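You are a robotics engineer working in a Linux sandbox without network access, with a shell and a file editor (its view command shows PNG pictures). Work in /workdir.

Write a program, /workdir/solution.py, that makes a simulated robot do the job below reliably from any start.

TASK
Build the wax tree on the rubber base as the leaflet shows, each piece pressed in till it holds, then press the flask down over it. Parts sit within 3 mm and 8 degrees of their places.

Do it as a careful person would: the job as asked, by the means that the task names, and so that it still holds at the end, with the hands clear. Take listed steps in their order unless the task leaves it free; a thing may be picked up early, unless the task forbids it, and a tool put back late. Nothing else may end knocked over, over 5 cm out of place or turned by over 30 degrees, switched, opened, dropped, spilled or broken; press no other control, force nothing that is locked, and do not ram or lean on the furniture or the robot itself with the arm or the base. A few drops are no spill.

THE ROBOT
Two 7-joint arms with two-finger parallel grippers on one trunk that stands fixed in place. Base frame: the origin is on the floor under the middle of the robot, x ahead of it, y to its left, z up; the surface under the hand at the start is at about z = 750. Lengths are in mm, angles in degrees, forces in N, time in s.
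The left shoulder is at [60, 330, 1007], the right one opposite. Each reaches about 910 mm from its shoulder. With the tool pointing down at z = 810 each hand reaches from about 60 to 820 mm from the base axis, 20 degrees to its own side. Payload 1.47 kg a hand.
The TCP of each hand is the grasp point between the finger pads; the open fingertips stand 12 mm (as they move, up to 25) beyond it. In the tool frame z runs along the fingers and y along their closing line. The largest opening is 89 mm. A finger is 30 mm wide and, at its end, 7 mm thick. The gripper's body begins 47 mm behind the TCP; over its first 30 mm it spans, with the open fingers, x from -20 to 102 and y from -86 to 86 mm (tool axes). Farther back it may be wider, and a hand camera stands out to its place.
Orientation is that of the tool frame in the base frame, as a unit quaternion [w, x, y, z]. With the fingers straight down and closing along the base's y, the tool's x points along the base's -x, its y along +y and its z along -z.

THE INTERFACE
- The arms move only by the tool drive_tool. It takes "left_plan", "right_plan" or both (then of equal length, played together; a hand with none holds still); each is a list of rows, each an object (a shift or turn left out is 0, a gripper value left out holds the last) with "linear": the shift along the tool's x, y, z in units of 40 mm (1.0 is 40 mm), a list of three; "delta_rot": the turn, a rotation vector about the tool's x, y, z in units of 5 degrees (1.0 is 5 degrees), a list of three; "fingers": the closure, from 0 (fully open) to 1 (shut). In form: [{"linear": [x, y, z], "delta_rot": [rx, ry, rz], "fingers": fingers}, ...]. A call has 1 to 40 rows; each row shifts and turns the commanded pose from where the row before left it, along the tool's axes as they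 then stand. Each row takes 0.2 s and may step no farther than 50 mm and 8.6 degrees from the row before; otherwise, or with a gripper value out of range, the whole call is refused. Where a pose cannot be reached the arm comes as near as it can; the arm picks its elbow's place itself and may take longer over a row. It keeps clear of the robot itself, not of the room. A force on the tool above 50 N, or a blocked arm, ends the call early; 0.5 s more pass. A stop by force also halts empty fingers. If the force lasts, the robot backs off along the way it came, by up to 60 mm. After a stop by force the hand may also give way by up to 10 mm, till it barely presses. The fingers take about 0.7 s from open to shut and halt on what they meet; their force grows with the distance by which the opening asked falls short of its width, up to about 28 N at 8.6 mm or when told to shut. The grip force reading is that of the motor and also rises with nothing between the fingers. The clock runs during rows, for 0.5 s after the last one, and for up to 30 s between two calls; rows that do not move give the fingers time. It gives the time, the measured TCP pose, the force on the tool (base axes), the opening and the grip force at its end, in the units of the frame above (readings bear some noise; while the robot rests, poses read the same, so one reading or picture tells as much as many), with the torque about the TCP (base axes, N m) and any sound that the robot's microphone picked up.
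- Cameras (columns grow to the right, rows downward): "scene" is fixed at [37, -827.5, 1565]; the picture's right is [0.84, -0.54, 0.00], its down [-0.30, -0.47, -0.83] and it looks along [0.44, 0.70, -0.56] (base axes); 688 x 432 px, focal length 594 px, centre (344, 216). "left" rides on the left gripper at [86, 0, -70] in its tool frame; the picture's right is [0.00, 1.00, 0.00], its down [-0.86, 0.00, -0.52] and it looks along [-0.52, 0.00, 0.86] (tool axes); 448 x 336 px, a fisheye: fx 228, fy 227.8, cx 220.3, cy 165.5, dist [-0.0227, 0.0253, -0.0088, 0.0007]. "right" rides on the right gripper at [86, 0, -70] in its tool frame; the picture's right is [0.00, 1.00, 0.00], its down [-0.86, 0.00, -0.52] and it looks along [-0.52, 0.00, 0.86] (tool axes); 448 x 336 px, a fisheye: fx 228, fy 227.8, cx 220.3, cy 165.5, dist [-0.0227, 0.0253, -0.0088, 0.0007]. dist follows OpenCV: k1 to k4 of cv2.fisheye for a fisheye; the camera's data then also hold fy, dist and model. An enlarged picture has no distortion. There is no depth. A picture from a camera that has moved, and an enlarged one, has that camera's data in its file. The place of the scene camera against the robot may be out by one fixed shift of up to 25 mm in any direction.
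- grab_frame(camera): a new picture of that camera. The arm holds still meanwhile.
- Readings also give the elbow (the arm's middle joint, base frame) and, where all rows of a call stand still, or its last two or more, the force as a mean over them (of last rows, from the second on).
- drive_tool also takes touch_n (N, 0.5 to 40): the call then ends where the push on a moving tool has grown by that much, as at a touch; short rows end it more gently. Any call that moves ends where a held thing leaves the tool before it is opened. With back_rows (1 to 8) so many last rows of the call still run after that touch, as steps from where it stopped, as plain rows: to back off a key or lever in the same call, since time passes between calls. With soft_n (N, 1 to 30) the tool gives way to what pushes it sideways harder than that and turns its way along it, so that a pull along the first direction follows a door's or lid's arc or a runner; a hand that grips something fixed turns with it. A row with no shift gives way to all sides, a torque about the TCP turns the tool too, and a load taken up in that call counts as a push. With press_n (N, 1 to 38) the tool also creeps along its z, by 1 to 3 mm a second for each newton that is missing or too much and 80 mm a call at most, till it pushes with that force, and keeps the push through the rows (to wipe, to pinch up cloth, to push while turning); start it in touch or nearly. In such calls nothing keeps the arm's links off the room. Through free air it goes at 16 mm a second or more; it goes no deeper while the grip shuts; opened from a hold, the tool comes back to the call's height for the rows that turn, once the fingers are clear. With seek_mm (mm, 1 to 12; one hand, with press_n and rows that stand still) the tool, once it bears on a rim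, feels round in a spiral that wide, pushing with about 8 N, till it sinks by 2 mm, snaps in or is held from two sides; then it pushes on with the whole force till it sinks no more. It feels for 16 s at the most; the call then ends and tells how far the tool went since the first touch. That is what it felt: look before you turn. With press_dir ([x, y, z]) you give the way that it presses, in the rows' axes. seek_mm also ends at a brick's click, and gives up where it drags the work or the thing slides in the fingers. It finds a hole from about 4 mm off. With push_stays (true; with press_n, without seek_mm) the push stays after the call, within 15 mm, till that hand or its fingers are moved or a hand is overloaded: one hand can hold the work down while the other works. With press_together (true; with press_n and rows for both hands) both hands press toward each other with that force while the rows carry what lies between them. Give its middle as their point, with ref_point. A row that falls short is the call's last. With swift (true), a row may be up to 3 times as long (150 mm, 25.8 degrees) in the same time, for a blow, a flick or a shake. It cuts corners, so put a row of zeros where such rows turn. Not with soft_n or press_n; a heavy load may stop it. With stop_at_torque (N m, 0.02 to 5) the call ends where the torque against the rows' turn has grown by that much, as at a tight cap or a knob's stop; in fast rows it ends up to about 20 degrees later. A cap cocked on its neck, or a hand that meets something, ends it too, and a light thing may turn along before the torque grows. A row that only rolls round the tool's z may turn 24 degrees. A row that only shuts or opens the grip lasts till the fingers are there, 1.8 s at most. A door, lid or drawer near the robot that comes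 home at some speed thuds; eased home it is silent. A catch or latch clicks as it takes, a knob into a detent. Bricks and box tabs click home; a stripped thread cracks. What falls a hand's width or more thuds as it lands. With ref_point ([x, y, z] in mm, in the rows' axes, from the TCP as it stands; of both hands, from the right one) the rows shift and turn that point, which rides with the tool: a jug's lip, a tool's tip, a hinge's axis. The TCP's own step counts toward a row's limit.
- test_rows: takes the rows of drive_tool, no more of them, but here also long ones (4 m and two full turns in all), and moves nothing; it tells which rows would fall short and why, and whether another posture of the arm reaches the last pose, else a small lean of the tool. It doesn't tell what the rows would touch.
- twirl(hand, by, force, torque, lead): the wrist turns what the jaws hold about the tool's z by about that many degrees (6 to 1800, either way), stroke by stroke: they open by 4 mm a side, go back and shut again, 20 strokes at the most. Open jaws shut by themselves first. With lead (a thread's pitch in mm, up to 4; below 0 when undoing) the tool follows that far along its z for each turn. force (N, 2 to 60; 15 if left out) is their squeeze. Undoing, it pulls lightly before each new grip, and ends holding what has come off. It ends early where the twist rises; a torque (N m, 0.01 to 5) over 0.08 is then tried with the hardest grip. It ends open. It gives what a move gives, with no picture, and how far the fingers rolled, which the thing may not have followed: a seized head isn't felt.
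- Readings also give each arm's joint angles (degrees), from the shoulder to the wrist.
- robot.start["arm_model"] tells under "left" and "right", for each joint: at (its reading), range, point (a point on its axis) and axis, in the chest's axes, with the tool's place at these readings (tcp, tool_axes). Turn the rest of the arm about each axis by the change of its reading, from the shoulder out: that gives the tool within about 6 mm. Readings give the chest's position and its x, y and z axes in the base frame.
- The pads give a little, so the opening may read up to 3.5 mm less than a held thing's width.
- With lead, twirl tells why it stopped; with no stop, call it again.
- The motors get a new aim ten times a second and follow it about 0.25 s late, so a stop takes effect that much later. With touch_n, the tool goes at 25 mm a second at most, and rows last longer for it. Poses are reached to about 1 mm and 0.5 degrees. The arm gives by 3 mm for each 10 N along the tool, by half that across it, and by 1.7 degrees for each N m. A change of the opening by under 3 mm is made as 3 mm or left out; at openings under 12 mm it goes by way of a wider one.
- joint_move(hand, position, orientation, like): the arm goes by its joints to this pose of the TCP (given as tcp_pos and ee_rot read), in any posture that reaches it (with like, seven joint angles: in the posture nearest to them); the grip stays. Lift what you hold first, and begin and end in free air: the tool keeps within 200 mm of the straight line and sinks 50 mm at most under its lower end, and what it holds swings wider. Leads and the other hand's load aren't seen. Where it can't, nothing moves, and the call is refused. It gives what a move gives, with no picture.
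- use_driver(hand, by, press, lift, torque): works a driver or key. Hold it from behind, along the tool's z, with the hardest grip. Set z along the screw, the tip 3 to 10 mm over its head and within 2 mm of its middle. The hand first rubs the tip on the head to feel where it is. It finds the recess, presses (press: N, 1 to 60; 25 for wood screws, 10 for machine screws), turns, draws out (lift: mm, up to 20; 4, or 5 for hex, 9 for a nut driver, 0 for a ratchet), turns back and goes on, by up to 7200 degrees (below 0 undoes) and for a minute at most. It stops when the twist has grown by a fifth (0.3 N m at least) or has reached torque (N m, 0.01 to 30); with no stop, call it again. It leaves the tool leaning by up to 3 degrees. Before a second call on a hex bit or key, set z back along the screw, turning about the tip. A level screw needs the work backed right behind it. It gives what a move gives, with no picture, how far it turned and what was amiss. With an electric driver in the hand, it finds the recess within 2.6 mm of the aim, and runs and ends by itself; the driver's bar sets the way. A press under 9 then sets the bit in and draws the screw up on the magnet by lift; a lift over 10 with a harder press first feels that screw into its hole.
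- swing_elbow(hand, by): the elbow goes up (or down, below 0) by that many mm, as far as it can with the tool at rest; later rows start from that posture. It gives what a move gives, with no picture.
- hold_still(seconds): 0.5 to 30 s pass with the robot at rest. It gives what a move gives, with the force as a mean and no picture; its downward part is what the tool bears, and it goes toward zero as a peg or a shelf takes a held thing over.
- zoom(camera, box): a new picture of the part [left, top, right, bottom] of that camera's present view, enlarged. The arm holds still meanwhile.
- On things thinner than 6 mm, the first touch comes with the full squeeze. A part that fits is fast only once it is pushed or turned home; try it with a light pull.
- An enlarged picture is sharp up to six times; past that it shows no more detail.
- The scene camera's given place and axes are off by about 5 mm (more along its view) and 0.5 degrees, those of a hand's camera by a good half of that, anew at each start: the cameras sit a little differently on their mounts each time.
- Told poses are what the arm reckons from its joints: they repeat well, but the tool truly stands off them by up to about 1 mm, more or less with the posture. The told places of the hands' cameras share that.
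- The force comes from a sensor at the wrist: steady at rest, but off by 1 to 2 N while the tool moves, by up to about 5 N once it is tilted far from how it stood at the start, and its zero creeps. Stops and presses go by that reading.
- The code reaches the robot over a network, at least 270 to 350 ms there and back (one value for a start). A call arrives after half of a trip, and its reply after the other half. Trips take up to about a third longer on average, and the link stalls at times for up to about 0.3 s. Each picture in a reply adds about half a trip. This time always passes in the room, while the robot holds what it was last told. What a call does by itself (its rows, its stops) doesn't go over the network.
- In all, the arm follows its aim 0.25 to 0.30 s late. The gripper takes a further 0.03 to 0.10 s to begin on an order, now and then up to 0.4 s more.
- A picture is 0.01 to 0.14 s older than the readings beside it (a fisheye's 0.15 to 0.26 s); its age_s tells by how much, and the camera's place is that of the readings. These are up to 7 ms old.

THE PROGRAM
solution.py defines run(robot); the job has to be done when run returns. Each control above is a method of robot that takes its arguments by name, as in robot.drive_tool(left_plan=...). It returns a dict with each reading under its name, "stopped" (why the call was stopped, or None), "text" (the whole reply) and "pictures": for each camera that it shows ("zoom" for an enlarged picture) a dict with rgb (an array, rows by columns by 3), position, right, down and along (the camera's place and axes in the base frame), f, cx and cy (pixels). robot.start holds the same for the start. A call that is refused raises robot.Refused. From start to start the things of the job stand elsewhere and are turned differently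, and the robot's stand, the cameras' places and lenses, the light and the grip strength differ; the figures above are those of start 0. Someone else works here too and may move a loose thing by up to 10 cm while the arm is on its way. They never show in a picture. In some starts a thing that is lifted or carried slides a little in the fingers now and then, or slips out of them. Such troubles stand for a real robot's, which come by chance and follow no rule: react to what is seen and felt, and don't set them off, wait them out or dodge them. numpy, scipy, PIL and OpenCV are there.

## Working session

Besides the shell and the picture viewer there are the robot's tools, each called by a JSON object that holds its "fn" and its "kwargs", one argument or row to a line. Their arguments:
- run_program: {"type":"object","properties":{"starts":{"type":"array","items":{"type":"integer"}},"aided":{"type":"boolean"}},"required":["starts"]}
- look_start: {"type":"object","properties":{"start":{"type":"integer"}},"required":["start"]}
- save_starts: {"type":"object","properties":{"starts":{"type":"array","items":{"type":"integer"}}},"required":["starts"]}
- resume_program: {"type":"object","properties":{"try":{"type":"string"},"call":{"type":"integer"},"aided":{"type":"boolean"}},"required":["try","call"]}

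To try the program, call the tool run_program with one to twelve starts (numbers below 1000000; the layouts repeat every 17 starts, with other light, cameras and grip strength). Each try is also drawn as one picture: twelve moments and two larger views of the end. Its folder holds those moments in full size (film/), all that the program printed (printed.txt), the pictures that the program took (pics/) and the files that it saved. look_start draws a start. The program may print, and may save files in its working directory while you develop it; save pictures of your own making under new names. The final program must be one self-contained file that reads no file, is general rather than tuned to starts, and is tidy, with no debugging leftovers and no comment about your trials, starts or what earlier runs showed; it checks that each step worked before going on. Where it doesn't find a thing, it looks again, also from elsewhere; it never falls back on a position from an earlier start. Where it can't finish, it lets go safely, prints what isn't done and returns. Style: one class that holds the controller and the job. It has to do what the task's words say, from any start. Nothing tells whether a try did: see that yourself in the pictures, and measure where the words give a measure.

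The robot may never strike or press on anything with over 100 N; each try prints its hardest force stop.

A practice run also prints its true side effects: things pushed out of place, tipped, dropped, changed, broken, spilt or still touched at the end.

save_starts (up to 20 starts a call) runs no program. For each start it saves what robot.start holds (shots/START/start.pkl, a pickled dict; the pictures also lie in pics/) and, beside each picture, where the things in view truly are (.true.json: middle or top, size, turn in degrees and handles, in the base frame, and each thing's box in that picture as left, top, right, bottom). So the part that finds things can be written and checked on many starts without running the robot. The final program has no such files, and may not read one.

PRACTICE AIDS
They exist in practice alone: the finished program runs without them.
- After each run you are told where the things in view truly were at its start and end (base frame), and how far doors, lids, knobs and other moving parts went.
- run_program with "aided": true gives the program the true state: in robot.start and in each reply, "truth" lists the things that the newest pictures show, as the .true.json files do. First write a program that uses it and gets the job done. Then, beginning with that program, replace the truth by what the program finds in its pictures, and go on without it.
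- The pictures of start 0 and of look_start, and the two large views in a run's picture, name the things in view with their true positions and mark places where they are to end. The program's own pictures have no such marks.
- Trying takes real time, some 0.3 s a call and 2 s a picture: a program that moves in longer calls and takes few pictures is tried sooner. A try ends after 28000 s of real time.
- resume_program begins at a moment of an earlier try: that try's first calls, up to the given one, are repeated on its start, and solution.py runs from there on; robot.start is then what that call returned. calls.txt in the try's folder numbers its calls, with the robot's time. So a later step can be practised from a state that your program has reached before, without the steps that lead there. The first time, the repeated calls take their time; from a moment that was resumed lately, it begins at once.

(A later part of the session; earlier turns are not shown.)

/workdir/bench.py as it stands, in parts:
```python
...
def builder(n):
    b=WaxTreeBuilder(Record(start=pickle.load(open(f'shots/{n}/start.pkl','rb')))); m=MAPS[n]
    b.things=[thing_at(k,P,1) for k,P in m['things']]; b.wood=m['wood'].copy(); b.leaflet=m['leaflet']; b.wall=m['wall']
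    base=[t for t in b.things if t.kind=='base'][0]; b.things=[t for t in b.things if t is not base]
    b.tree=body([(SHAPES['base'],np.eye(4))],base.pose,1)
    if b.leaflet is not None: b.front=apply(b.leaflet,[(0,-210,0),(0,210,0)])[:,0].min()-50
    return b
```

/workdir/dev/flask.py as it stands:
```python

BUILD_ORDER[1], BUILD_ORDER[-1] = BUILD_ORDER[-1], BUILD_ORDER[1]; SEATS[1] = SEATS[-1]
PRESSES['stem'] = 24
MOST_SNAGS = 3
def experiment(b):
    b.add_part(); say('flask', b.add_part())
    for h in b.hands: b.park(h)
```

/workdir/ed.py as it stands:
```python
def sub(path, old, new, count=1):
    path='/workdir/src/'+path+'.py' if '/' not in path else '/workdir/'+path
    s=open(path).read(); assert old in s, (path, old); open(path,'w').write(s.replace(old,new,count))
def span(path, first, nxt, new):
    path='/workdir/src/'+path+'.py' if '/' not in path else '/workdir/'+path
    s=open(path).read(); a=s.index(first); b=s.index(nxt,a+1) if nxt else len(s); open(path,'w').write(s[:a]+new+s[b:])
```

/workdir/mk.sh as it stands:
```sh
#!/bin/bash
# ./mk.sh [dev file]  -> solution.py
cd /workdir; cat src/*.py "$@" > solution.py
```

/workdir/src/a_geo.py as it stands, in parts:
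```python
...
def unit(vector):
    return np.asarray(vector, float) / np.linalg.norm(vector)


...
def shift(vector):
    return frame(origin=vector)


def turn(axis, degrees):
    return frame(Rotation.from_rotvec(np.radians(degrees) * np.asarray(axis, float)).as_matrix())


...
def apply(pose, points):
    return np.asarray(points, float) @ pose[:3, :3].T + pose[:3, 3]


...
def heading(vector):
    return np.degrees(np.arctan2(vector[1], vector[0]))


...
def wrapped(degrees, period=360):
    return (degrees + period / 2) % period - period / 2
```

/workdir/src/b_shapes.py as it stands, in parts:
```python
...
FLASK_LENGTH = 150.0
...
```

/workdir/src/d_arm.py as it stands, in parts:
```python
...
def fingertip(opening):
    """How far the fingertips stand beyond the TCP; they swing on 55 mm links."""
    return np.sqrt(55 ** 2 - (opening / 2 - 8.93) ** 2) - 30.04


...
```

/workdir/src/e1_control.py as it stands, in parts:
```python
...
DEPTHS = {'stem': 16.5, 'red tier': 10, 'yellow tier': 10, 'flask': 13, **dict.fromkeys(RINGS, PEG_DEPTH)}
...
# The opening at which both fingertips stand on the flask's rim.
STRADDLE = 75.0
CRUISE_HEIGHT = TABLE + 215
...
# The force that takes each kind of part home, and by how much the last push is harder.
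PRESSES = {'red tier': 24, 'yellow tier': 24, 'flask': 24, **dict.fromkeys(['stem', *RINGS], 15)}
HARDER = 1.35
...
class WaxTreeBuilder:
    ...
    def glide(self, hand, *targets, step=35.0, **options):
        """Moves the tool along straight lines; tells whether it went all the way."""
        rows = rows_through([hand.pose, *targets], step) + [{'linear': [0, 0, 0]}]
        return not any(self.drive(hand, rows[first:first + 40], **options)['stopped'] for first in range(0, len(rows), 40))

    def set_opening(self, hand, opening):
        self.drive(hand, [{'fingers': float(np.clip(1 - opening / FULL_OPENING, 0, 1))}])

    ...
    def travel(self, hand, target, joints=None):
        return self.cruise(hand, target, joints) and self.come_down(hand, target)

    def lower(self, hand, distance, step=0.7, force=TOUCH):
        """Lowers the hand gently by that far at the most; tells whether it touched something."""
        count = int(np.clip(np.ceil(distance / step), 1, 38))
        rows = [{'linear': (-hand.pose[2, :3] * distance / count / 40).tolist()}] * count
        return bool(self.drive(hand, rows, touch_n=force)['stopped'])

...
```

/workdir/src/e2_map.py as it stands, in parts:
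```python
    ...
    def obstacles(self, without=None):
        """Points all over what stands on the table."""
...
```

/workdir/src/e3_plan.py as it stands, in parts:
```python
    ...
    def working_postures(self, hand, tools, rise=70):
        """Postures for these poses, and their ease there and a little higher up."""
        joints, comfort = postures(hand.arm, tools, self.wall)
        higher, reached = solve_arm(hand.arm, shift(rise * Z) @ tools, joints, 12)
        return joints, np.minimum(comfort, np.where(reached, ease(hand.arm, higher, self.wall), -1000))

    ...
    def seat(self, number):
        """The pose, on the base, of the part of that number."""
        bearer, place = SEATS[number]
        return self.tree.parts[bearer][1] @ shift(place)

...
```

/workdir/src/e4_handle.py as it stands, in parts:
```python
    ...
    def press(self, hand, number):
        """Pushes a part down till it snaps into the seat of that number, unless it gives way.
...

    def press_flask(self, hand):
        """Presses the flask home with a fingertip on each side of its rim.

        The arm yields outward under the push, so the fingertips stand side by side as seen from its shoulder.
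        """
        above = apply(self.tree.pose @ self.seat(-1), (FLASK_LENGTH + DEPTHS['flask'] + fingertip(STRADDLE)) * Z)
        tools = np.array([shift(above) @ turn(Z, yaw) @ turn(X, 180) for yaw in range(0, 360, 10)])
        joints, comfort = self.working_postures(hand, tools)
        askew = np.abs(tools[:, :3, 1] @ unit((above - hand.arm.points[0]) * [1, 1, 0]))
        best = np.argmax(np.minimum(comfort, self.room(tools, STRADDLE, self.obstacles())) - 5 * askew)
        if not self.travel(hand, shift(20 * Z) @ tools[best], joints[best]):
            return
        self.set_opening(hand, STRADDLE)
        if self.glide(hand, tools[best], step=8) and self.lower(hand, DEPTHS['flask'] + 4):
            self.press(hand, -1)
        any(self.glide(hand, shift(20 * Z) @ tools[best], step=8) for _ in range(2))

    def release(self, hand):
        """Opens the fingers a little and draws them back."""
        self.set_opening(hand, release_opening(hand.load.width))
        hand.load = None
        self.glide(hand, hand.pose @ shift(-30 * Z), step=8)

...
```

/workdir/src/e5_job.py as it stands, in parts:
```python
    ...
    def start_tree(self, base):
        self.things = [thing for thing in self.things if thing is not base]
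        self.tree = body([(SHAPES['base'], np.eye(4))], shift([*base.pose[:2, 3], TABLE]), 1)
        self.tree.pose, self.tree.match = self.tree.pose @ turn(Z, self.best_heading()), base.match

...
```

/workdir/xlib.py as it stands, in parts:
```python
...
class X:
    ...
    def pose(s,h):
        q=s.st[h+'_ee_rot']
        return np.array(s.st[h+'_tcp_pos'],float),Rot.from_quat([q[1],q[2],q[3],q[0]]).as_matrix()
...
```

```bash
cd /workdir; for r in 041_start10 041_start13; do echo == $r; tail -32 runs/$r/log.txt | cut -c1-220; done; sed -n '114,122p' runs/041_start10/log2.txt
```

```text
== 041_start10
[71 159] === part 1 flask
[76 166] locate  flask [550.6  99.3 825. ] tilt 0 s0.45 m0.76 (15s)
[76 166] route  flask home 1 grasps left room 6.0 6.0 ease 18 z[ 0.  -0.3 -1. ] take[ 28  30   0  85 -13  71 123] put[ 17  35   0  78  15  60 -74] (13s)
[83 194]   fit sight_thing | m1.05 n0 s0 -0.3 -2.0 -2.2 -0.1 -0.3 -0.3
[85 198]   fit sight_thing | m1.02 n0 s0 -0.2 0.7 -0.6 -0.0 0.0 -0.1
[87 202]  pick True l [593.1  95.6 902.2] o6.5 F[-1.5  0.3  0.5] (11s)
[89 205]   fit examine | m0.90 n0 s0 -1.3 0.0 3.2 -0.1 3.2 -0.2
[89 205]   GRIP True m0.90 [ 6.   0.4  5.1 -0.1  3.2 -0.2]
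[89 205]  lift True l [592.9  96.1 927.2] o6.0 F[ 0.  0. -3.] (2s)
[92 213]   fit tree_stays | m0.99 n150 s148 -0.3 0.7 -0.0 0.0 0.0 0.5
[94 219]   fit sight_up | m0.97 n58 s55 0.2 -0.6 0.0 0.0 0.0 0.0 | m0.76 n0 s0 -0.2 0.1 1.1 0.1 -0.1 0.1
[96 224]   fit sight_up | m0.97 n64 s61 0.2 0.2 0.0 0.0 -0.0 0.0 | m0.81 n0 s0 -0.2 0.2 0.9 0.2 0.2 -0.0
[98 228]   fit sight_up | m0.96 n73 s68 -0.0 -0.1 0.0 0.0 -0.0 -0.0 | m0.93 n0 s0 -0.4 0.1 3.0 0.5 0.3 -0.9
[100 232]   fit sight_up | m0.96 n121 s114 0.3 0.1 -0.0 -0.0 -0.0 0.0 | m0.91 n0 s0 0.2 0.5 -0.6 0.2 -0.1 0.2
[102 235]   fit sight_up | m0.98 n126 s122 -0.2 0.2 -0.0 -0.0 -0.0 0.0 | m0.90 n0 s0 -0.0 0.1 0.3 0.1 -0.1 -0.1
[104 238]   fit sight_up | m0.98 n127 s122 0.1 -0.3 -0.0 0.0 0.0 0.1 | m0.89 n0 s0 0.2 0.4 0.2 0.4 0.1 -0.3
[106 246]   lower False l [676.3  72.8 916.5] o6.0 F[-0.3  0.4 -3.1] tip[ 0.1 -0.9  7.8] (2s)
[107 246]   fit sight_up | m0.97 n131 s125 0.2 -1.1 -0.0 -0.0 -0.0 0.0 | m0.93 n0 s0 -0.1 0.1 0.1 0.1 -0.1 0.2
[107 246]   sits True l [676.1  72.6 916.5] o6.0 F[-0.3  0.4 -3.1] tip[-0.   0.5  7.7] (0s)
[107 246]  insert True l [676.1  72.6 916.5] o6.0 F[-0.3  0.4 -3.1] (28s)
[115 268]    touch row 23
[115 268]   lower True l [716.   84.9 925.6] o75.1 F[-0.3  0.2  0.8] (1s)
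[116 272]    heard: snap 24.0 [('heard', 'snap')]
[116 272]   press None l [716.3  83.5 919.7] o83.3 F[-1.4  1.  18.5] (2s)
[117 274]   !! stopped drive_tool stopped in row 1 (left hand): the held thing left the tool; the commanded pose is now the measured one
[118 275]  press_flask None l [715.5  83.5 936.1] o75.1 F[-0.1  0.3  0. ] (8s)
[119 275]  fit sight_thing | m0.98 n54 s52 0.3 -0.5 0.0 0.0 0.0 -0.0 | m1.16 n0 s0 1.1 -1.0 -1.9 0.2 0.0 1.1
[119 275] move True l [714.9  83.3 936.3] o75.1 F[-0.1  0.3  0. ] (52s)
[119 275] flask True
[124 284] !! stopped joint_move stopped (left hand): the arm was blocked; the commanded pose is now the measured one
[125 286] !! stopped joint_move stopped (left hand): the arm was blocked; the commanded pose is now the measured one
[132 295] END
== 041_start13
[69 153]   lower True r [532.6 -80.4 901.8] o5.5 F[ 0.1  0.5 -2.2] tip[ -78.8 -301.5   -1.2] (1s)
[71 156]  set_down True r [532.2 -79.8 931.4] o12.8 F[0.3 0.5 0.1] (9s)
[71 156] move True r [532.2 -79.8 931.4] o12.8 F[0.3 0.5 0.1] (21s)
[71 156] === part 1 flask
[76 163] locate  flask [576.9 -81.9 825. ] tilt 0 s0.42 m0.67 (10s)
[76 163] route  flask home 1 grasps left room 6.0 6.0 ease 23 z[-0. -0. -1.] take[42 44  0 63  0 72 12] put[ 14  26   0  91   0  62 -15] (14s)
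[83 191]   fit sight_thing | m0.91 n0 s0 -0.8 0.6 -1.1 -0.0 0.2 -0.1
[85 195]   fit sight_thing | m0.86 n0 s0 -0.3 0.6 -0.4 -0.0 0.0 -0.0
[87 200]  pick True l [ 555.6 -118.2  903.2] o5.2 F[1.2 0.6 0.4] (12s)
[89 202]   fit examine | m0.80 n0 s0 -0.2 0.5 1.5 -1.2 0.7 -0.7
[89 202]   GRIP True m0.80 [ 1.1  3.5  2.4 -1.2  0.7 -0.7]
[89 202]  lift True l [ 555.7 -118.3  928.3] o5.2 F[ 0.  -0.1 -3.4] (3s)
[92 207]   fit tree_stays | m0.99 n159 s156 0.1 0.0 0.1 0.0 0.0 -0.1
[94 212]   fit sight_up | m0.98 n65 s64 0.4 0.1 0.0 0.0 0.0 -0.0 | m0.81 n0 s0 0.0 0.2 0.5 0.1 -0.3 0.2
[96 217]   fit sight_up | m0.99 n69 s68 -0.0 -0.1 0.0 0.0 0.0 0.0 | m0.82 n0 s0 0.0 0.1 0.1 0.1 -0.3 0.2
[98 222]   fit sight_up | m0.99 n79 s78 -0.3 0.3 0.0 0.0 0.0 0.0 | m0.89 n0 s0 -0.5 -0.4 1.2 -0.1 -0.1 0.2
[100 226]   fit sight_up | m0.93 n125 s112 -0.2 -0.1 -0.0 0.0 0.0 0.0 | m0.83 n0 s0 0.4 0.5 -0.3 0.4 -0.4 0.2
[102 228]   fit sight_up | m0.93 n136 s121 -0.2 -0.0 -0.0 0.0 -0.0 -0.1 | m0.84 n0 s0 0.0 0.5 -0.2 0.4 -0.3 0.6
[104 236]   lower False l [633.8 184.2 912.4] o5.2 F[-0.2  0.2 -1.8] tip[-0.7 -0.3  8.1] (3s)
[105 236]   fit sight_up | m0.94 n137 s125 0.0 0.2 -0.0 -0.0 0.0 -0.1 | m0.86 n0 s0 0.4 0.5 -0.3 0.4 -0.5 0.2
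[105 236]   sits True l [634.1 184.8 912.4] o5.2 F[-0.2  0.2 -1.8] tip[-0.4  0.2  8.2] (0s)
[105 236]  insert True l [634.1 184.8 912.4] o5.2 F[-0.2  0.2 -1.8] (24s)
[113 254]    touch row 21
[113 254]   lower True l [654.7 221.6 926.3] o75.1 F[-0.2  0.   0.8] (1s)
[114 258]    heard: snap 24.0 [('heard', 'snap')]
[114 258]   press None l [656.9 220.9 922.7] o78.0 F[-5.   1.3 21.4] (2s)
[115 259]   !! stopped drive_tool stopped in row 5 (left hand): the held thing left the tool; the commanded pose is now the measured one
[116 261]  press_flask None l [654.5 221.3 958. ] o75.1 F[-0.3  0.3 -0.1] (7s)
[117 261]  fit sight_thing | m0.91 n56 s48 1.1 -0.5 -0.0 0.0 0.0 -0.0 | m1.26 n0 s1 0.2 -0.6 -1.1 0.1 0.3 -0.1
[117 261] move True l [654.7 221.6 957.9] o75.1 F[-0.3  0.3 -0.1] (49s)
[117 261] flask True
[124 275] END
114 drive_tool l [715.5, 84.9, 937.9] o74.9 F[-0.6, 0.2, 0.4] M[-0.02, -0.09, 0.01] 
115 drive_tool l [716.0, 84.9, 925.6] o75.1 F[-0.3, 0.2, 0.8] M[-0.05, -0.03, 0.02] 
116 drive_tool l [716.3, 83.5, 919.7] o83.3 F[-1.4, 1.0, 18.5] M[-0.03, 0.05, -0.12] 24.0
117 drive_tool l [716.2, 83.2, 924.6] o75.6 F[-0.9, -0.2, 2.3] M[0.0, -0.07, 0.02] 
118 drive_tool l [715.5, 83.5, 936.1] o75.1 F[-0.1, 0.3, 0.0] M[-0.02, -0.01, 0.01] 
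119 zoom 
120 drive_tool l [714.3, 83.9, 939.9] o75.1 F[0.0, -0.1, 0.1] M[0.02, 0.0, 0.01] 
121 joint_move l [639.3, 242.7, 1048.3] o75.1 F[-0.2, 0.1, 0.3] M[0.01, -0.01, 0.0] 
122 joint_move l [639.6, 315.6, 1084.9] o75.1 F[0.2, -0.1, 0.1] M[0.02, 0.02, -0.01] 
```

```bash
cd /workdir; sed -n '110,134p' runs/041_start10/log2.txt; head -12 runs/041_start10/log.txt | cut -c1-200; tail -20 runs/041_start10/calls.txt | cut -c1-330
```

```text
110 drive_tool l [604.6, 102.1, 993.1] o12.7 F[-0.1, -0.1, 0.7] M[0.04, -0.01, 0.01] 
111 joint_move l [584.6, 133.9, 990.4] o12.7 F[-0.3, 0.0, 0.1] M[0.0, -0.04, 0.0] 
112 drive_tool l [703.9, 90.1, 974.5] o12.7 F[-0.2, 0.2, 0.3] M[-0.01, -0.04, 0.01] 
113 drive_tool l [703.7, 89.9, 974.6] o74.9 F[-0.6, 0.2, 0.4] M[-0.01, -0.08, 0.01] 
114 drive_tool l [715.5, 84.9, 937.9] o74.9 F[-0.6, 0.2, 0.4] M[-0.02, -0.09, 0.01] 
115 drive_tool l [716.0, 84.9, 925.6] o75.1 F[-0.3, 0.2, 0.8] M[-0.05, -0.03, 0.02] 
116 drive_tool l [716.3, 83.5, 919.7] o83.3 F[-1.4, 1.0, 18.5] M[-0.03, 0.05, -0.12] 24.0
117 drive_tool l [716.2, 83.2, 924.6] o75.6 F[-0.9, -0.2, 2.3] M[0.0, -0.07, 0.02] 
118 drive_tool l [715.5, 83.5, 936.1] o75.1 F[-0.1, 0.3, 0.0] M[-0.02, -0.01, 0.01] 
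119 zoom 
120 drive_tool l [714.3, 83.9, 939.9] o75.1 F[0.0, -0.1, 0.1] M[0.02, 0.0, 0.01] 
121 joint_move l [639.3, 242.7, 1048.3] o75.1 F[-0.2, 0.1, 0.3] M[0.01, -0.01, 0.0] 
122 joint_move l [639.6, 315.6, 1084.9] o75.1 F[0.2, -0.1, 0.1] M[0.02, 0.02, -0.01] 
123 joint_move l [613.6, 360.1, 1125.3] o75.1 F[-0.1, 0.0, 0.1] M[0.01, -0.02, 0.01] 
124 joint_move l [601.9, 366.4, 1141.8] o75.1 F[-0.3, 0.1, 0.0] M[-0.01, -0.04, 0.02] 
125 joint_move l [597.2, 364.3, 1142.6] o75.1 F[0.0, 0.1, 0.2] M[0.01, 0.0, 0.0] 
126 joint_move l [593.3, 343.4, 1087.0] o75.1 F[-0.3, 0.3, 0.5] M[-0.02, -0.05, 0.02] 
127 joint_move l [591.5, 325.5, 1045.7] o75.1 F[-0.2, 0.4, 0.3] M[-0.05, -0.03, 0.01] 
128 joint_move l [604.1, 281.7, 1002.0] o75.1 F[-0.7, -0.3, 0.4] M[0.01, -0.09, -0.03] 
129 joint_move l [619.4, 28.9, 989.4] o75.1 F[-0.6, -0.8, 0.2] M[0.04, -0.01, 0.06] 
130 drive_tool l [620.6, 28.0, 961.3] o75.1 F[-0.5, -0.6, 0.5] M[0.01, 0.02, 0.05] 
131 drive_tool l [620.6, 28.0, 961.1] o88.8 F[-0.7, -0.6, 0.4] M[0.02, 0.0, 0.03] 
132 zoom 
[38 56] survey None missing 0 wall 536 front 848 (84s)
[38 56] === part 0 base
[42 91] locate  base [715.4  85.8 762. ] tilt 0 s0.99 m0.99 (8s)
[42 91] === part 1 flask
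[48 102] locate  flask [ 635.9 -246.4  794.5] tilt 90 s0.57 m0.58 (17s)
[48 102] route  flask table None grasps left room 6.0 6.0 ease 22 z[ 0.  -0.3 -1. ] take[  89   62  -43   92 -124   41  -90] put[ 21   6   0 122  19  47 -80] (1s)
[55 125]   fit sight_thing | m0.96 n0 s0 0.8 -2.1 -1.1 -0.0 -0.1 -0.4
[57 129]   fit sight_thing | m0.95 n0 s0 0.3 0.2 -0.8 0.0 0.0 0.0
[59 133]  pick True l [ 572.9 -204.6  836. ] o6.5 F[-1.  -0.6  0.2] (10s)
[61 135]   fit examine | m0.92 n0 s0 -0.5 0.8 1.4 1.2 0.7 0.1
[61 135]  lift True l [ 573.  -205.1  861.3] o6.7 F[-0.4 -0.9 -3. ] (2s)
[67 148]   fit examine | m1.01 n0 s0 -0.6 0.6 2.2 0.4 2.6 -0.3
113 260.8 s drive_tool
114 262.9 s drive_tool
115 268.4 s drive_tool
116 271.7 s drive_tool
117 273.6 s drive_tool
118 275.1 s drive_tool
119 275.4 s zoom
120 277.5 s drive_tool
121 279.8 s joint_move
122 281.4 s joint_move
123 283.0 s joint_move
124 284.5 s joint_move
125 285.8 s joint_move
126 287.2 s joint_move
127 288.6 s joint_move
128 290.2 s joint_move
129 292.4 s joint_move
130 293.9 s drive_tool
131 295.1 s drive_tool
132 295.5 s zoom
```

View /workdir/runs/041_start10/film.png

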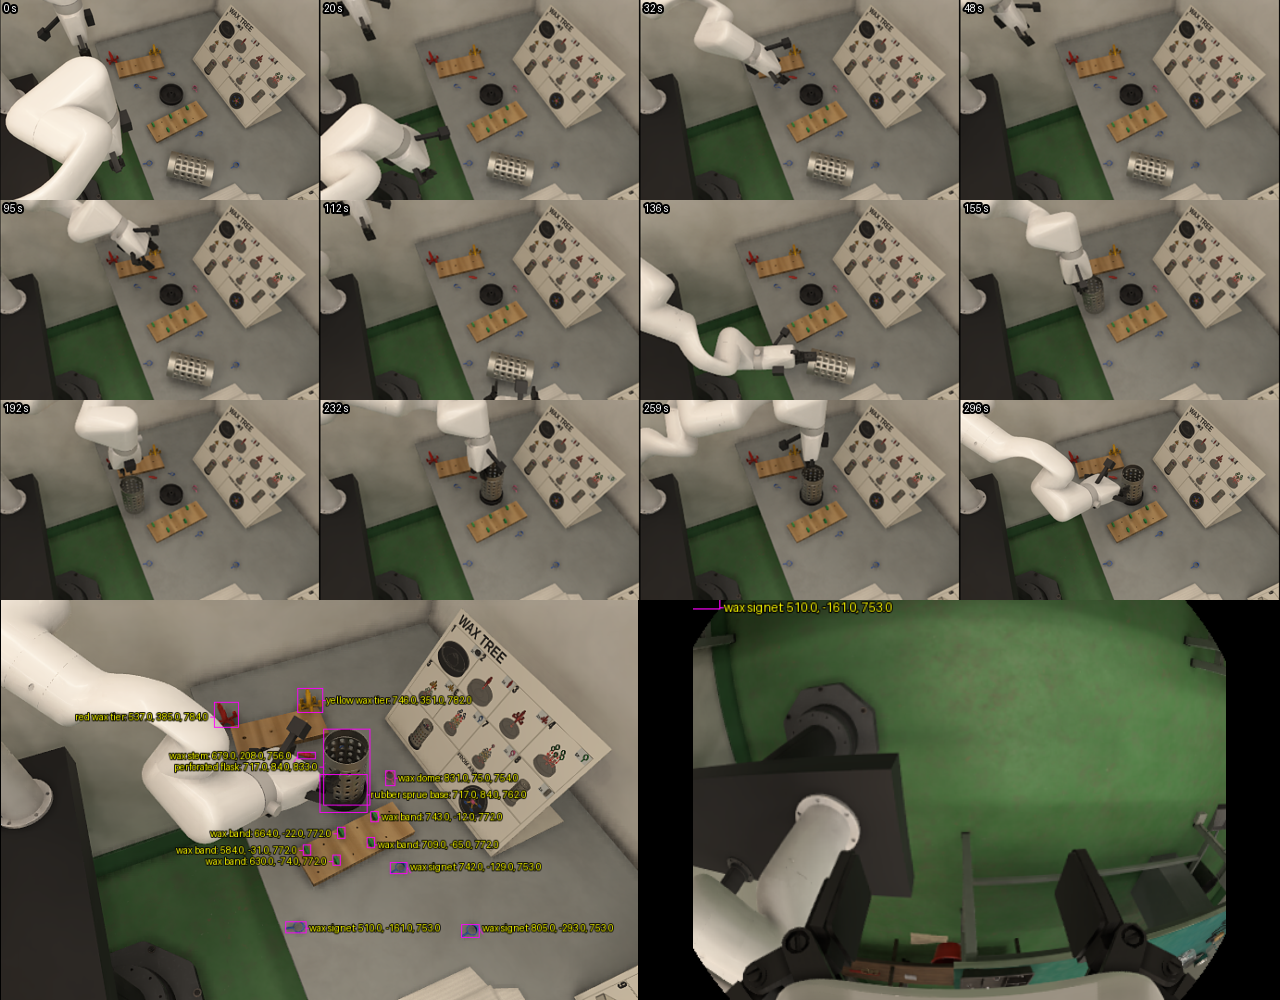

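```bash
cd /workdir; cat bench.py; cat replay.py | head -40; cat > /tmp/t.py <<'EOF'
from bench import *
for n in range(17):
    b = builder(n); base = [t for t in b.things if t.kind=='base'][0]; b.start_tree(base)
    for hand in b.hands:
        above = apply(b.tree.pose, (8+FLASK_LENGTH + DEPTHS['flask'] + fingertip(STRADDLE)) * Z)
        out=[]
        for pitch in (0,10,20):
            outward = unit((above - hand.arm.points[0]) * [1, 1, 0])
            tools = np.array([shift(above) @ turn(np.cross(outward, Z), pitch) @ turn(Z, yaw) @ turn(X, 180) for yaw in range(0, 360, 10)])
            joints, comfort = b.working_postures(hand, tools)
            askew = np.abs(tools[:, :3, 1] @ outward)
            room = b.room(tools, STRADDLE, b.obstacles())
            best = np.argmax(np.minimum(comfort, room) - 5 * askew)
            out.append('c%.0f r%.0f a%.2f %s' % (comfort[best], room[best], askew[best], np.int32(joints[best])))
        print(n, hand.name[0], np.int32(above[:2]), '%.0f' % np.linalg.norm((above - hand.arm.points[0])[:2]), *out)
EOF
PYTHONPATH=.:$PYTHONPATH python3 /tmp/t.py
```

```text
from dbg import *
import time
G=loadall(); globals().update(G)
MAPS=pickle.load(open('maps.pkl','rb'))
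def builder(n):
    b=WaxTreeBuilder(Record(start=pickle.load(open(f'shots/{n}/start.pkl','rb')))); m=MAPS[n]
    b.things=[thing_at(k,P,1) for k,P in m['things']]; b.wood=m['wood'].copy(); b.leaflet=m['leaflet']; b.wall=m['wall']
    base=[t for t in b.things if t.kind=='base'][0]; b.things=[t for t in b.things if t is not base]
    b.tree=body([(SHAPES['base'],np.eye(4))],base.pose,1)
    if b.leaflet is not None: b.front=apply(b.leaflet,[(0,-210,0),(0,210,0)])[:,0].min()-50
    return b
from dbg import *
import glob, json, os
G=loadall(); globals().update(G)
np.set_printoptions(precision=2,suppress=True,linewidth=160)
def state(run,n=None):
    f=f'runs/{run}/state_{n}.pkl' if n else sorted(glob.glob(f'runs/{run}/state_*.pkl'),key=os.path.getmtime)[0]
    b=object.__new__(WaxTreeBuilder); vars(b).update(pickle.load(open(f,'rb'))); return b
def view_of(run,num,hand,opening=88.8):
    f=f'runs/{run}/pics/{num:03d}_zoom'; p=json.load(open(f+'.json')); p['rgb']=cv2.imread(f+'.png')[:,:,::-1].copy()
    told=frame(Rotation.from_matrix(np.c_[p['right'],p['down'],p['along']]).as_matrix(),p['position'])
    v=make_view(p,told@hand.mount,hand.balance); v.tool=told@inverse(CAMERA); screen_off(v,hand_screens(v.tool,opening,6)); return vTraceback (most recent call last):
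  File "/tmp/t.py", line 3, in <module>
    b = builder(n); base = [t for t in b.things if t.kind=='base'][0]; b.start_tree(base)
                           ~~~~~~~~~~~~~~~~~~~~~~~~~~~~~~~~~~~~~~~^^^
IndexError: list index out of range
```

```bash
cd /workdir; sed -i 's/; base = \[t for.*$//' /tmp/t.py; sed -i 's/for hand in b.hands:/for hand in b.hands[:1]:/' /tmp/t.py; PYTHONPATH=.:$PYTHONPATH python3 /tmp/t.py
```

```text
0 l [449 167] 422 c25 r6 a0.05 [ 22  -7   0 129   0  57   2] c25 r6 a0.05 [ 22 -13   0 139   0  44   2] c23 r6 a0.04 [-22 -26  45 147  32  36 -21]
1 l [613 169] 576 c25 r6 a0.07 [16 21  0 93  0 64 -3] c25 r6 a0.06 [ 16  14   0 106   0  49  -3] c25 r6 a0.06 [ 16   9   0 117   0  33  -3]
2 l [749 256] 693 c-1000 r6 a0.07 [ 20  60 -43  37  36  90 165] c25 r6 a0.07 [ 6 39  0 69  0 61 -3] c25 r6 a0.06 [ 6 31  0 85  0 43 -3]
3 l [655 166] 617 c25 r6 a0.08 [15 30  0 80  0 69 -4] c25 r6 a0.08 [15 22  0 95  0 52 -4] c25 r6 a0.08 [ 15  16   0 107   0  35  -4]
4 l [628  33] 641 c25 r6 a0.04 [27 36  0 71  0 72 -2] c25 r6 a0.04 [27 27  0 88  0 54 -2] c25 r6 a0.04 [ 27  21   0 101   0  37  -2]
5 l [688 179] 646 c25 r6 a0.06 [13 37  0 69  0 73  3] c25 r6 a0.06 [13 28  0 86  0 55  3] c25 r6 a0.06 [13 21  0 99  0 38  3]
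6 l [587 128] 564 c25 r6 a0.02 [20 19  0 96  0 63  1] c25 r6 a0.02 [ 20  12   0 109   0  48   1] c25 r6 a0.02 [ 20   7   0 120   0  32   1]
7 l [598 198] 554 c25 r6 a0.07 [13 17  0 99  0 63  3] c25 r6 a0.06 [ 13  10   0 111   0  47   3] c25 r6 a0.06 [ 13   5   0 122   0  32   3]
8 l [671  95] 654 c23 r6 a0.02 [21 39  0 65  0 74  1] c25 r6 a0.02 [21 30  0 83  0 56  1] c25 r6 a0.02 [21 23  0 97  0 38  1]
9 l [594 126] 571 c25 r6 a0.02 [20 20  0 94  0 64  0] c25 r6 a0.02 [ 20  13   0 107   0  48   0] c25 r6 a0.01 [ 20   8   0 118   0  32   0]
10 l [717  85] 701 c-1000 r6 a0.01 [ 28  65 -37  28  33  94 171] c25 r6 a0.01 [20 41  0 65  0 63  0] c25 r6 a0.01 [20 32  0 83  0 44  0]
11 l [564 230] 514 c25 r6 a0.02 [ 11   9   0 109   0  60   1] c25 r6 a0.02 [ 11   3   0 120   0  45   1] c25 r6 a0.02 [ 11  -1   0 131   0  30   1]
12 l [623  89] 612 c25 r6 a0.06 [23 29  0 81  0 68  3] c25 r6 a0.05 [23 21  0 96  0 51  3] c25 r6 a0.05 [ 23  15   0 108   0  35   3]
13 l [655 221] 605 c25 r6 a0.01 [10 27  0 84  0 67  0] c25 r6 a0.01 [10 19  0 98  0 51  0] c25 r6 a0.01 [ 10  14   0 110   0  34   0]
14 l [648 147] 616 c25 r6 a0.05 [17 30  0 80  0 69 -2] c25 r6 a0.05 [17 22  0 95  0 52 -2] c25 r6 a0.04 [ 17  16   0 107   0  35  -2]
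15 l [377  83] 402 c25 r6 a0.04 [ 37 -10   0 133   0  57  -2] c24 r6 a0.04 [ -4 -23  40 142  21  47 -18] c20 r6 a0.03 [ -7 -32  44 150  37  38 -29]
16 l [602 124] 580 c25 r6 a0.01 [20 22  0 92  0 65  0] c25 r6 a0.01 [ 20  15   0 105   0  49   0] c25 r6 a0.01 [ 20  10   0 116   0  33   0]
```

```bash
cd /workdir; cat > /tmp/e.py <<'EOF'
from ed import *
span('e4_handle', '    def press_flask(self, hand):', '    def release(self, hand):', '''    def press_flask(self, hand):
        """Presses the flask home with a fingertip on each side of its rim.

        The arm yields outward under the push, so the fingertips stand side by side as seen from its shoulder.
        """
        above = apply(self.tree.pose @ self.seat(-1), (FLASK_LENGTH + DEPTHS['flask'] + fingertip(STRADDLE) + 35) * Z)
        outward = shift(above) @ turn(Z, heading(above - hand.arm.points[0]))
        choices = np.array(list(itertools.product((0, 6, 12, 24), range(0, 360, 15))))
        tools = np.array([outward @ turn(Y, -lean) @ turn(Z, yaw) @ turn(X, 180) @ shift(35 * Z) for lean, yaw in choices])
        joints, comfort = self.working_postures(hand, tools)
        best = np.argmax(np.minimum(comfort, self.room(tools, STRADDLE, self.obstacles())) - 0.1 * np.abs(wrapped(choices, 180)).sum(axis=1))
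        if comfort[best] < 0 or not self.travel(hand, shift(20 * Z) @ tools[best], joints[best]):
            return
        self.set_opening(hand, STRADDLE)
        if self.glide(hand, tools[best], step=8) and self.lower(hand, DEPTHS['flask'] + 4):
            self.press(hand, -1)
        any(self.glide(hand, shift(20 * Z) @ tools[best], step=8) for _ in range(2))

''')
sub('e1_control', 'STRADDLE = 75.0', 'STRADDLE = 74.0')
sub('e1_control', "'flask': 24", "'flask': 22")
EOF
PYTHONPATH=.:$PYTHONPATH python3 /tmp/e.py; sed -i "s/PRESSES\['stem'\] = 24/PRESSES['stem'] = 22/" dev/flask.py
cat > /tmp/t.py <<'EOF'
from bench import *
for n in (0,2,8,10,15):
    b = builder(n); hand=b.hands[0]
    def tr(h, t, j): print(n, t[:3,3]-b.tree.pose[:3,3], t[:3,2], t[:3,1], np.int32(j)); return False
    b.travel = tr; b.press_flask(hand)
EOF
PYTHONPATH=.:$PYTHONPATH python3 /tmp/t.py; cat t_plan.py; (time python3 t_plan.py > plan_out2.txt) 2>&1 | tail -3; tail -30 plan_out2.txt | cut -c1-200
```

```text
0 [  0.     0.   208.26] [-0. -0. -1.] [-0.39 -0.92  0.  ] [ 22  -7   0 129   0  57   0]
2 [  3.64  -0.39 208.45] [ 0.1  -0.01 -0.99] [-0.11 -0.99  0.  ] [ 6 44  0 58  0 71  0]
8 [  0.     0.   208.26] [-0. -0. -1.] [-0.36 -0.93  0.  ] [21 39  0 65  0 75  0]
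10 [  6.82  -2.54 209.02] [ 0.19 -0.07 -0.98] [-0.35 -0.94  0.  ] [20 41  0 66  0 60  0]
15 [  0.     0.   208.26] [-0. -0. -1.] [-0.61 -0.79  0.  ] [ 37 -10   0 133   0  57   0]
from bench import *
from multiprocessing import Pool
import sys
def one(n):
    b=builder(n); t0=time.time(); hd=b.best_heading(); b.tree.pose=b.tree.pose@turn(Z,hd); out=['S%d h%d'%(n,hd)]
    for kind in BUILD_ORDER[1:-1]:
        t=min([t for t in b.things if t.kind==kind],key=lambda t:np.linalg.norm(middle(t)[:2]-WORK_SPOT)); s=kind[:2]+':'
        for k in range(4):
            p=b.route(t)
            if p is None: s+='STUCK%s'%np.int32(middle(t)[:2]); break
            if p.aim=='drag': s+='D%s%s'%(p.hand.name[0].upper(),np.int32(p.way[:2])); t.pose=shift(p.way)@t.pose; continue
            top=p.aim=='seat' and p.goal[2,3]>865 and kind!='dome'
            s+=('T' if top else p.aim[0])+p.hand.name[0].upper()+{'grasps':'','rough_grasps':'~','end_grasps':'!'}[p.choose.__name__]
            if min(p.room,p.there)<1.5 or p.comfort<8: s+='(%.1f,%.1f,e%.0f)'%(p.room,p.there,p.comfort)
            if p.aim=='home': break
            t.pose=p.goal; t.seat=p.seat
            if t.seat: t.pose=shift((1.2-(8 if kind=='stem' else 2.2))*Z)@t.pose
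        out.append(s); b.things=[u for u in b.things if u is not t]
        b.tree.parts.append((SHAPES[kind],b.seat(len(b.tree.parts))))
    return ' '.join(out)+' %.0fs'%(time.time()-t0)
if __name__=='__main__':
    with Pool(2) as P:
        for r in P.imap(one,[int(a) for a in sys.argv[1:]] or range(17)): print(r)
real	7m57.702s
user	15m39.123s
sys	0m0.951s
S0 h0 st:sLhL re:hL ba:hL(3.5,0.9,e25) ba:hL ba:hL ba:hL ba:hL ye:hL si:sLhL si:sL(3.3,5.3,e2)hL si:sLhL si:tL~sL(3.5,5.3,e5)hL si:sLhL do:DL[-49 -49]sLhL 58s
S1 h0 st:sLhL re:hL ba:hL(3.5,0.9,e25) ba:hL ba:hL ba:hL ba:hL ye:hL si:tL~(0.6,5.2,e25)sL(3.5,1.4,e19)hL si:sLhL si:sLhL si:sLhL si:DL[-98  98]sLhL do:sLhL 67s
S2 h30 st:sLhL re:hL ba:hL(3.5,0.9,e25) ba:hL ba:hL ba:hL ba:hL ye:hL(4.9,6.0,e6) si:sLhL si:sLhL si:sL(3.5,1.3,e19)hL si:sLhL si:sLhL(1.4,3.1,e25) do:sLhL 40s
S3 h0 st:sLhL re:hL ba:hL(3.5,0.9,e25) ba:hL ba:hL ba:hL ba:hL ye:hL si:TLhL si:sL(3.5,6.0,e3)hL si:sLhL si:tL~sLhL si:sRhL do:tL~sLhL 50s
S4 h0 st:sLhL re:hL ba:hL(3.5,0.9,e25) ba:hL ba:hL ba:hL ba:hL ye:hL si:sLhL si:sLhL si:sLhL si:DL[-86  49]sLhL si:sRhL do:sLhL 60s
S5 h0 st:sLhL re:hL ba:hL(3.5,0.9,e25) ba:hL ba:hL ba:hL ba:hL ye:hL si:TLhL si:sLhL si:sRhL si:sLhL si:sRhL do:sLhL 47s
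S6 h0 st:sLhL re:hL ba:hL(3.5,0.9,e25) ba:hL ba:hL ba:hL ba:hL ye:hL si:sL(3.5,1.4,e17)hL si:sLhL si:sLhL si:DL[-34 -20]sLhL si:sRhL do:sLhL 52s
S7 h0 st:tL~sL(3.5,1.0,e23)hL re:hL ba:hL(3.5,0.9,e25) ba:hL ba:hL ba:hL ba:hL ye:hL si:DL[  70 -121]TRhL si:sL(1.4,4.0,e2)hL si:sLhL si:tL~sL(3.2,4.0,e7)hL si:sLhL do:sLhL 57s
S8 h0 st:sLhL re:hL ba:hL(3.5,0.9,e25) ba:hL ba:hL ba:hL ba:hL ye:hL si:TLhL si:sLhL si:DR[-38 -10]sRhL(1.0,5.6,e21) si:sR(3.5,2.4,e5)hL si:sR(1.9,0.6,e7)hL do:sLhL 59s
S9 h0 st:tL~sLhL re:hL ba:hL(3.5,0.9,e25) ba:hL ba:hL ba:hL ba:hL ye:hL si:sL(3.5,1.4,e19)hL si:sLhL si:sLhL si:tL~sRhL si:DL[-28 -28]sRhL do:DR[173  46]sRhL 65s
S10 h20 st:tL~sLhL re:hL ba:hL(3.5,0.9,e25) ba:hL ba:hL ba:hL ba:sL~hL ye:hL si:sL(3.5,1.4,e19)hL si:sL(0.5,5.3,e23)hL(0.8,3.3,e3) si:TL(3.5,5.8,e8)hL si:sRhL si:DR[-89 155]sR(3.5,5.3,e6)hL(1.4,3.1,e2
S11 h0 st:tL(3.5,6.0,e4)sL(3.5,1.0,e15)hL re:hL ba:hL(3.5,0.9,e25) ba:hL ba:hL ba:hL ba:hL ye:hL si:TLhL si:sLhL si:sRhL(1.0,5.6,e25) si:sLhL si:sLhL do:sL(1.5,1.7,e13)hL 38s
S12 h0 st:sLhL re:hL ba:hL(3.5,0.9,e25) ba:hL ba:hL ba:hL ba:hL ye:hL si:sRhL si:TLhL si:sLhL si:sLhL si:sLhL do:sLhL 52s
S13 h0 st:tL~sLhL re:hL ba:hL(3.5,0.9,e25) ba:hL ba:hL ba:hL ba:hL ye:hL si:TLhL si:tL~sLhL si:sRhL(1.0,5.6,e25) si:sL(2.0,4.0,e6)hL si:sRhL do:sLhL 69s
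S14 h0 st:sL(3.5,1.0,e22)hL re:hL ba:hL(3.5,0.9,e25) ba:hL ba:hL ba:hL ba:hL ye:hL si:sL(3.5,0.9,e4)hL si:sLhL si:DL[49 49]sLhL si:sLhL si:sR(3.5,0.7,e17)hL do:sLhL 52s
S15 h0 st:tL!sLhL re:hL ba:hL(3.5,0.9,e25) ba:hL ba:hL ba:hL ba:hL ye:hL si:sLhL si:sLhL si:sLhL(1.0,5.6,e25) si:tL~sLhL si:sLhL do:tL~(3.1,6.0,e4)sLhL 78s
S16 h0 st:sLhL re:hL ba:hL(3.5,0.9,e25) ba:hL ba:hL ba:hL ba:hL ye:hL si:sRhL si:sLhL si:sLhL si:sLhL si:sLhL do:sLhL 51s
```

```bash
cd /workdir; ./mk.sh dev/harness.py; cp -r src bak/src_042; cat bad.sh lg.sh
```

```text
#!/bin/bash
# ./bad.sh RUN [context] -> only the trouble lines
grep -B${2:-0} "!!\|survey\|route None" /workdir/runs/$1/log.txt | grep -v "^--" | cut -c1-${3:-170}
#!/bin/bash
# ./lg.sh RUN -> compact log
grep -v "fit \|touch row\|lower \|lift True\|pick True\|insert True\|=== \|heard: snap\|twist True\|press None.*tip.*] (" /workdir/runs/$1/log.txt | cut -c1-${2:-190}
```

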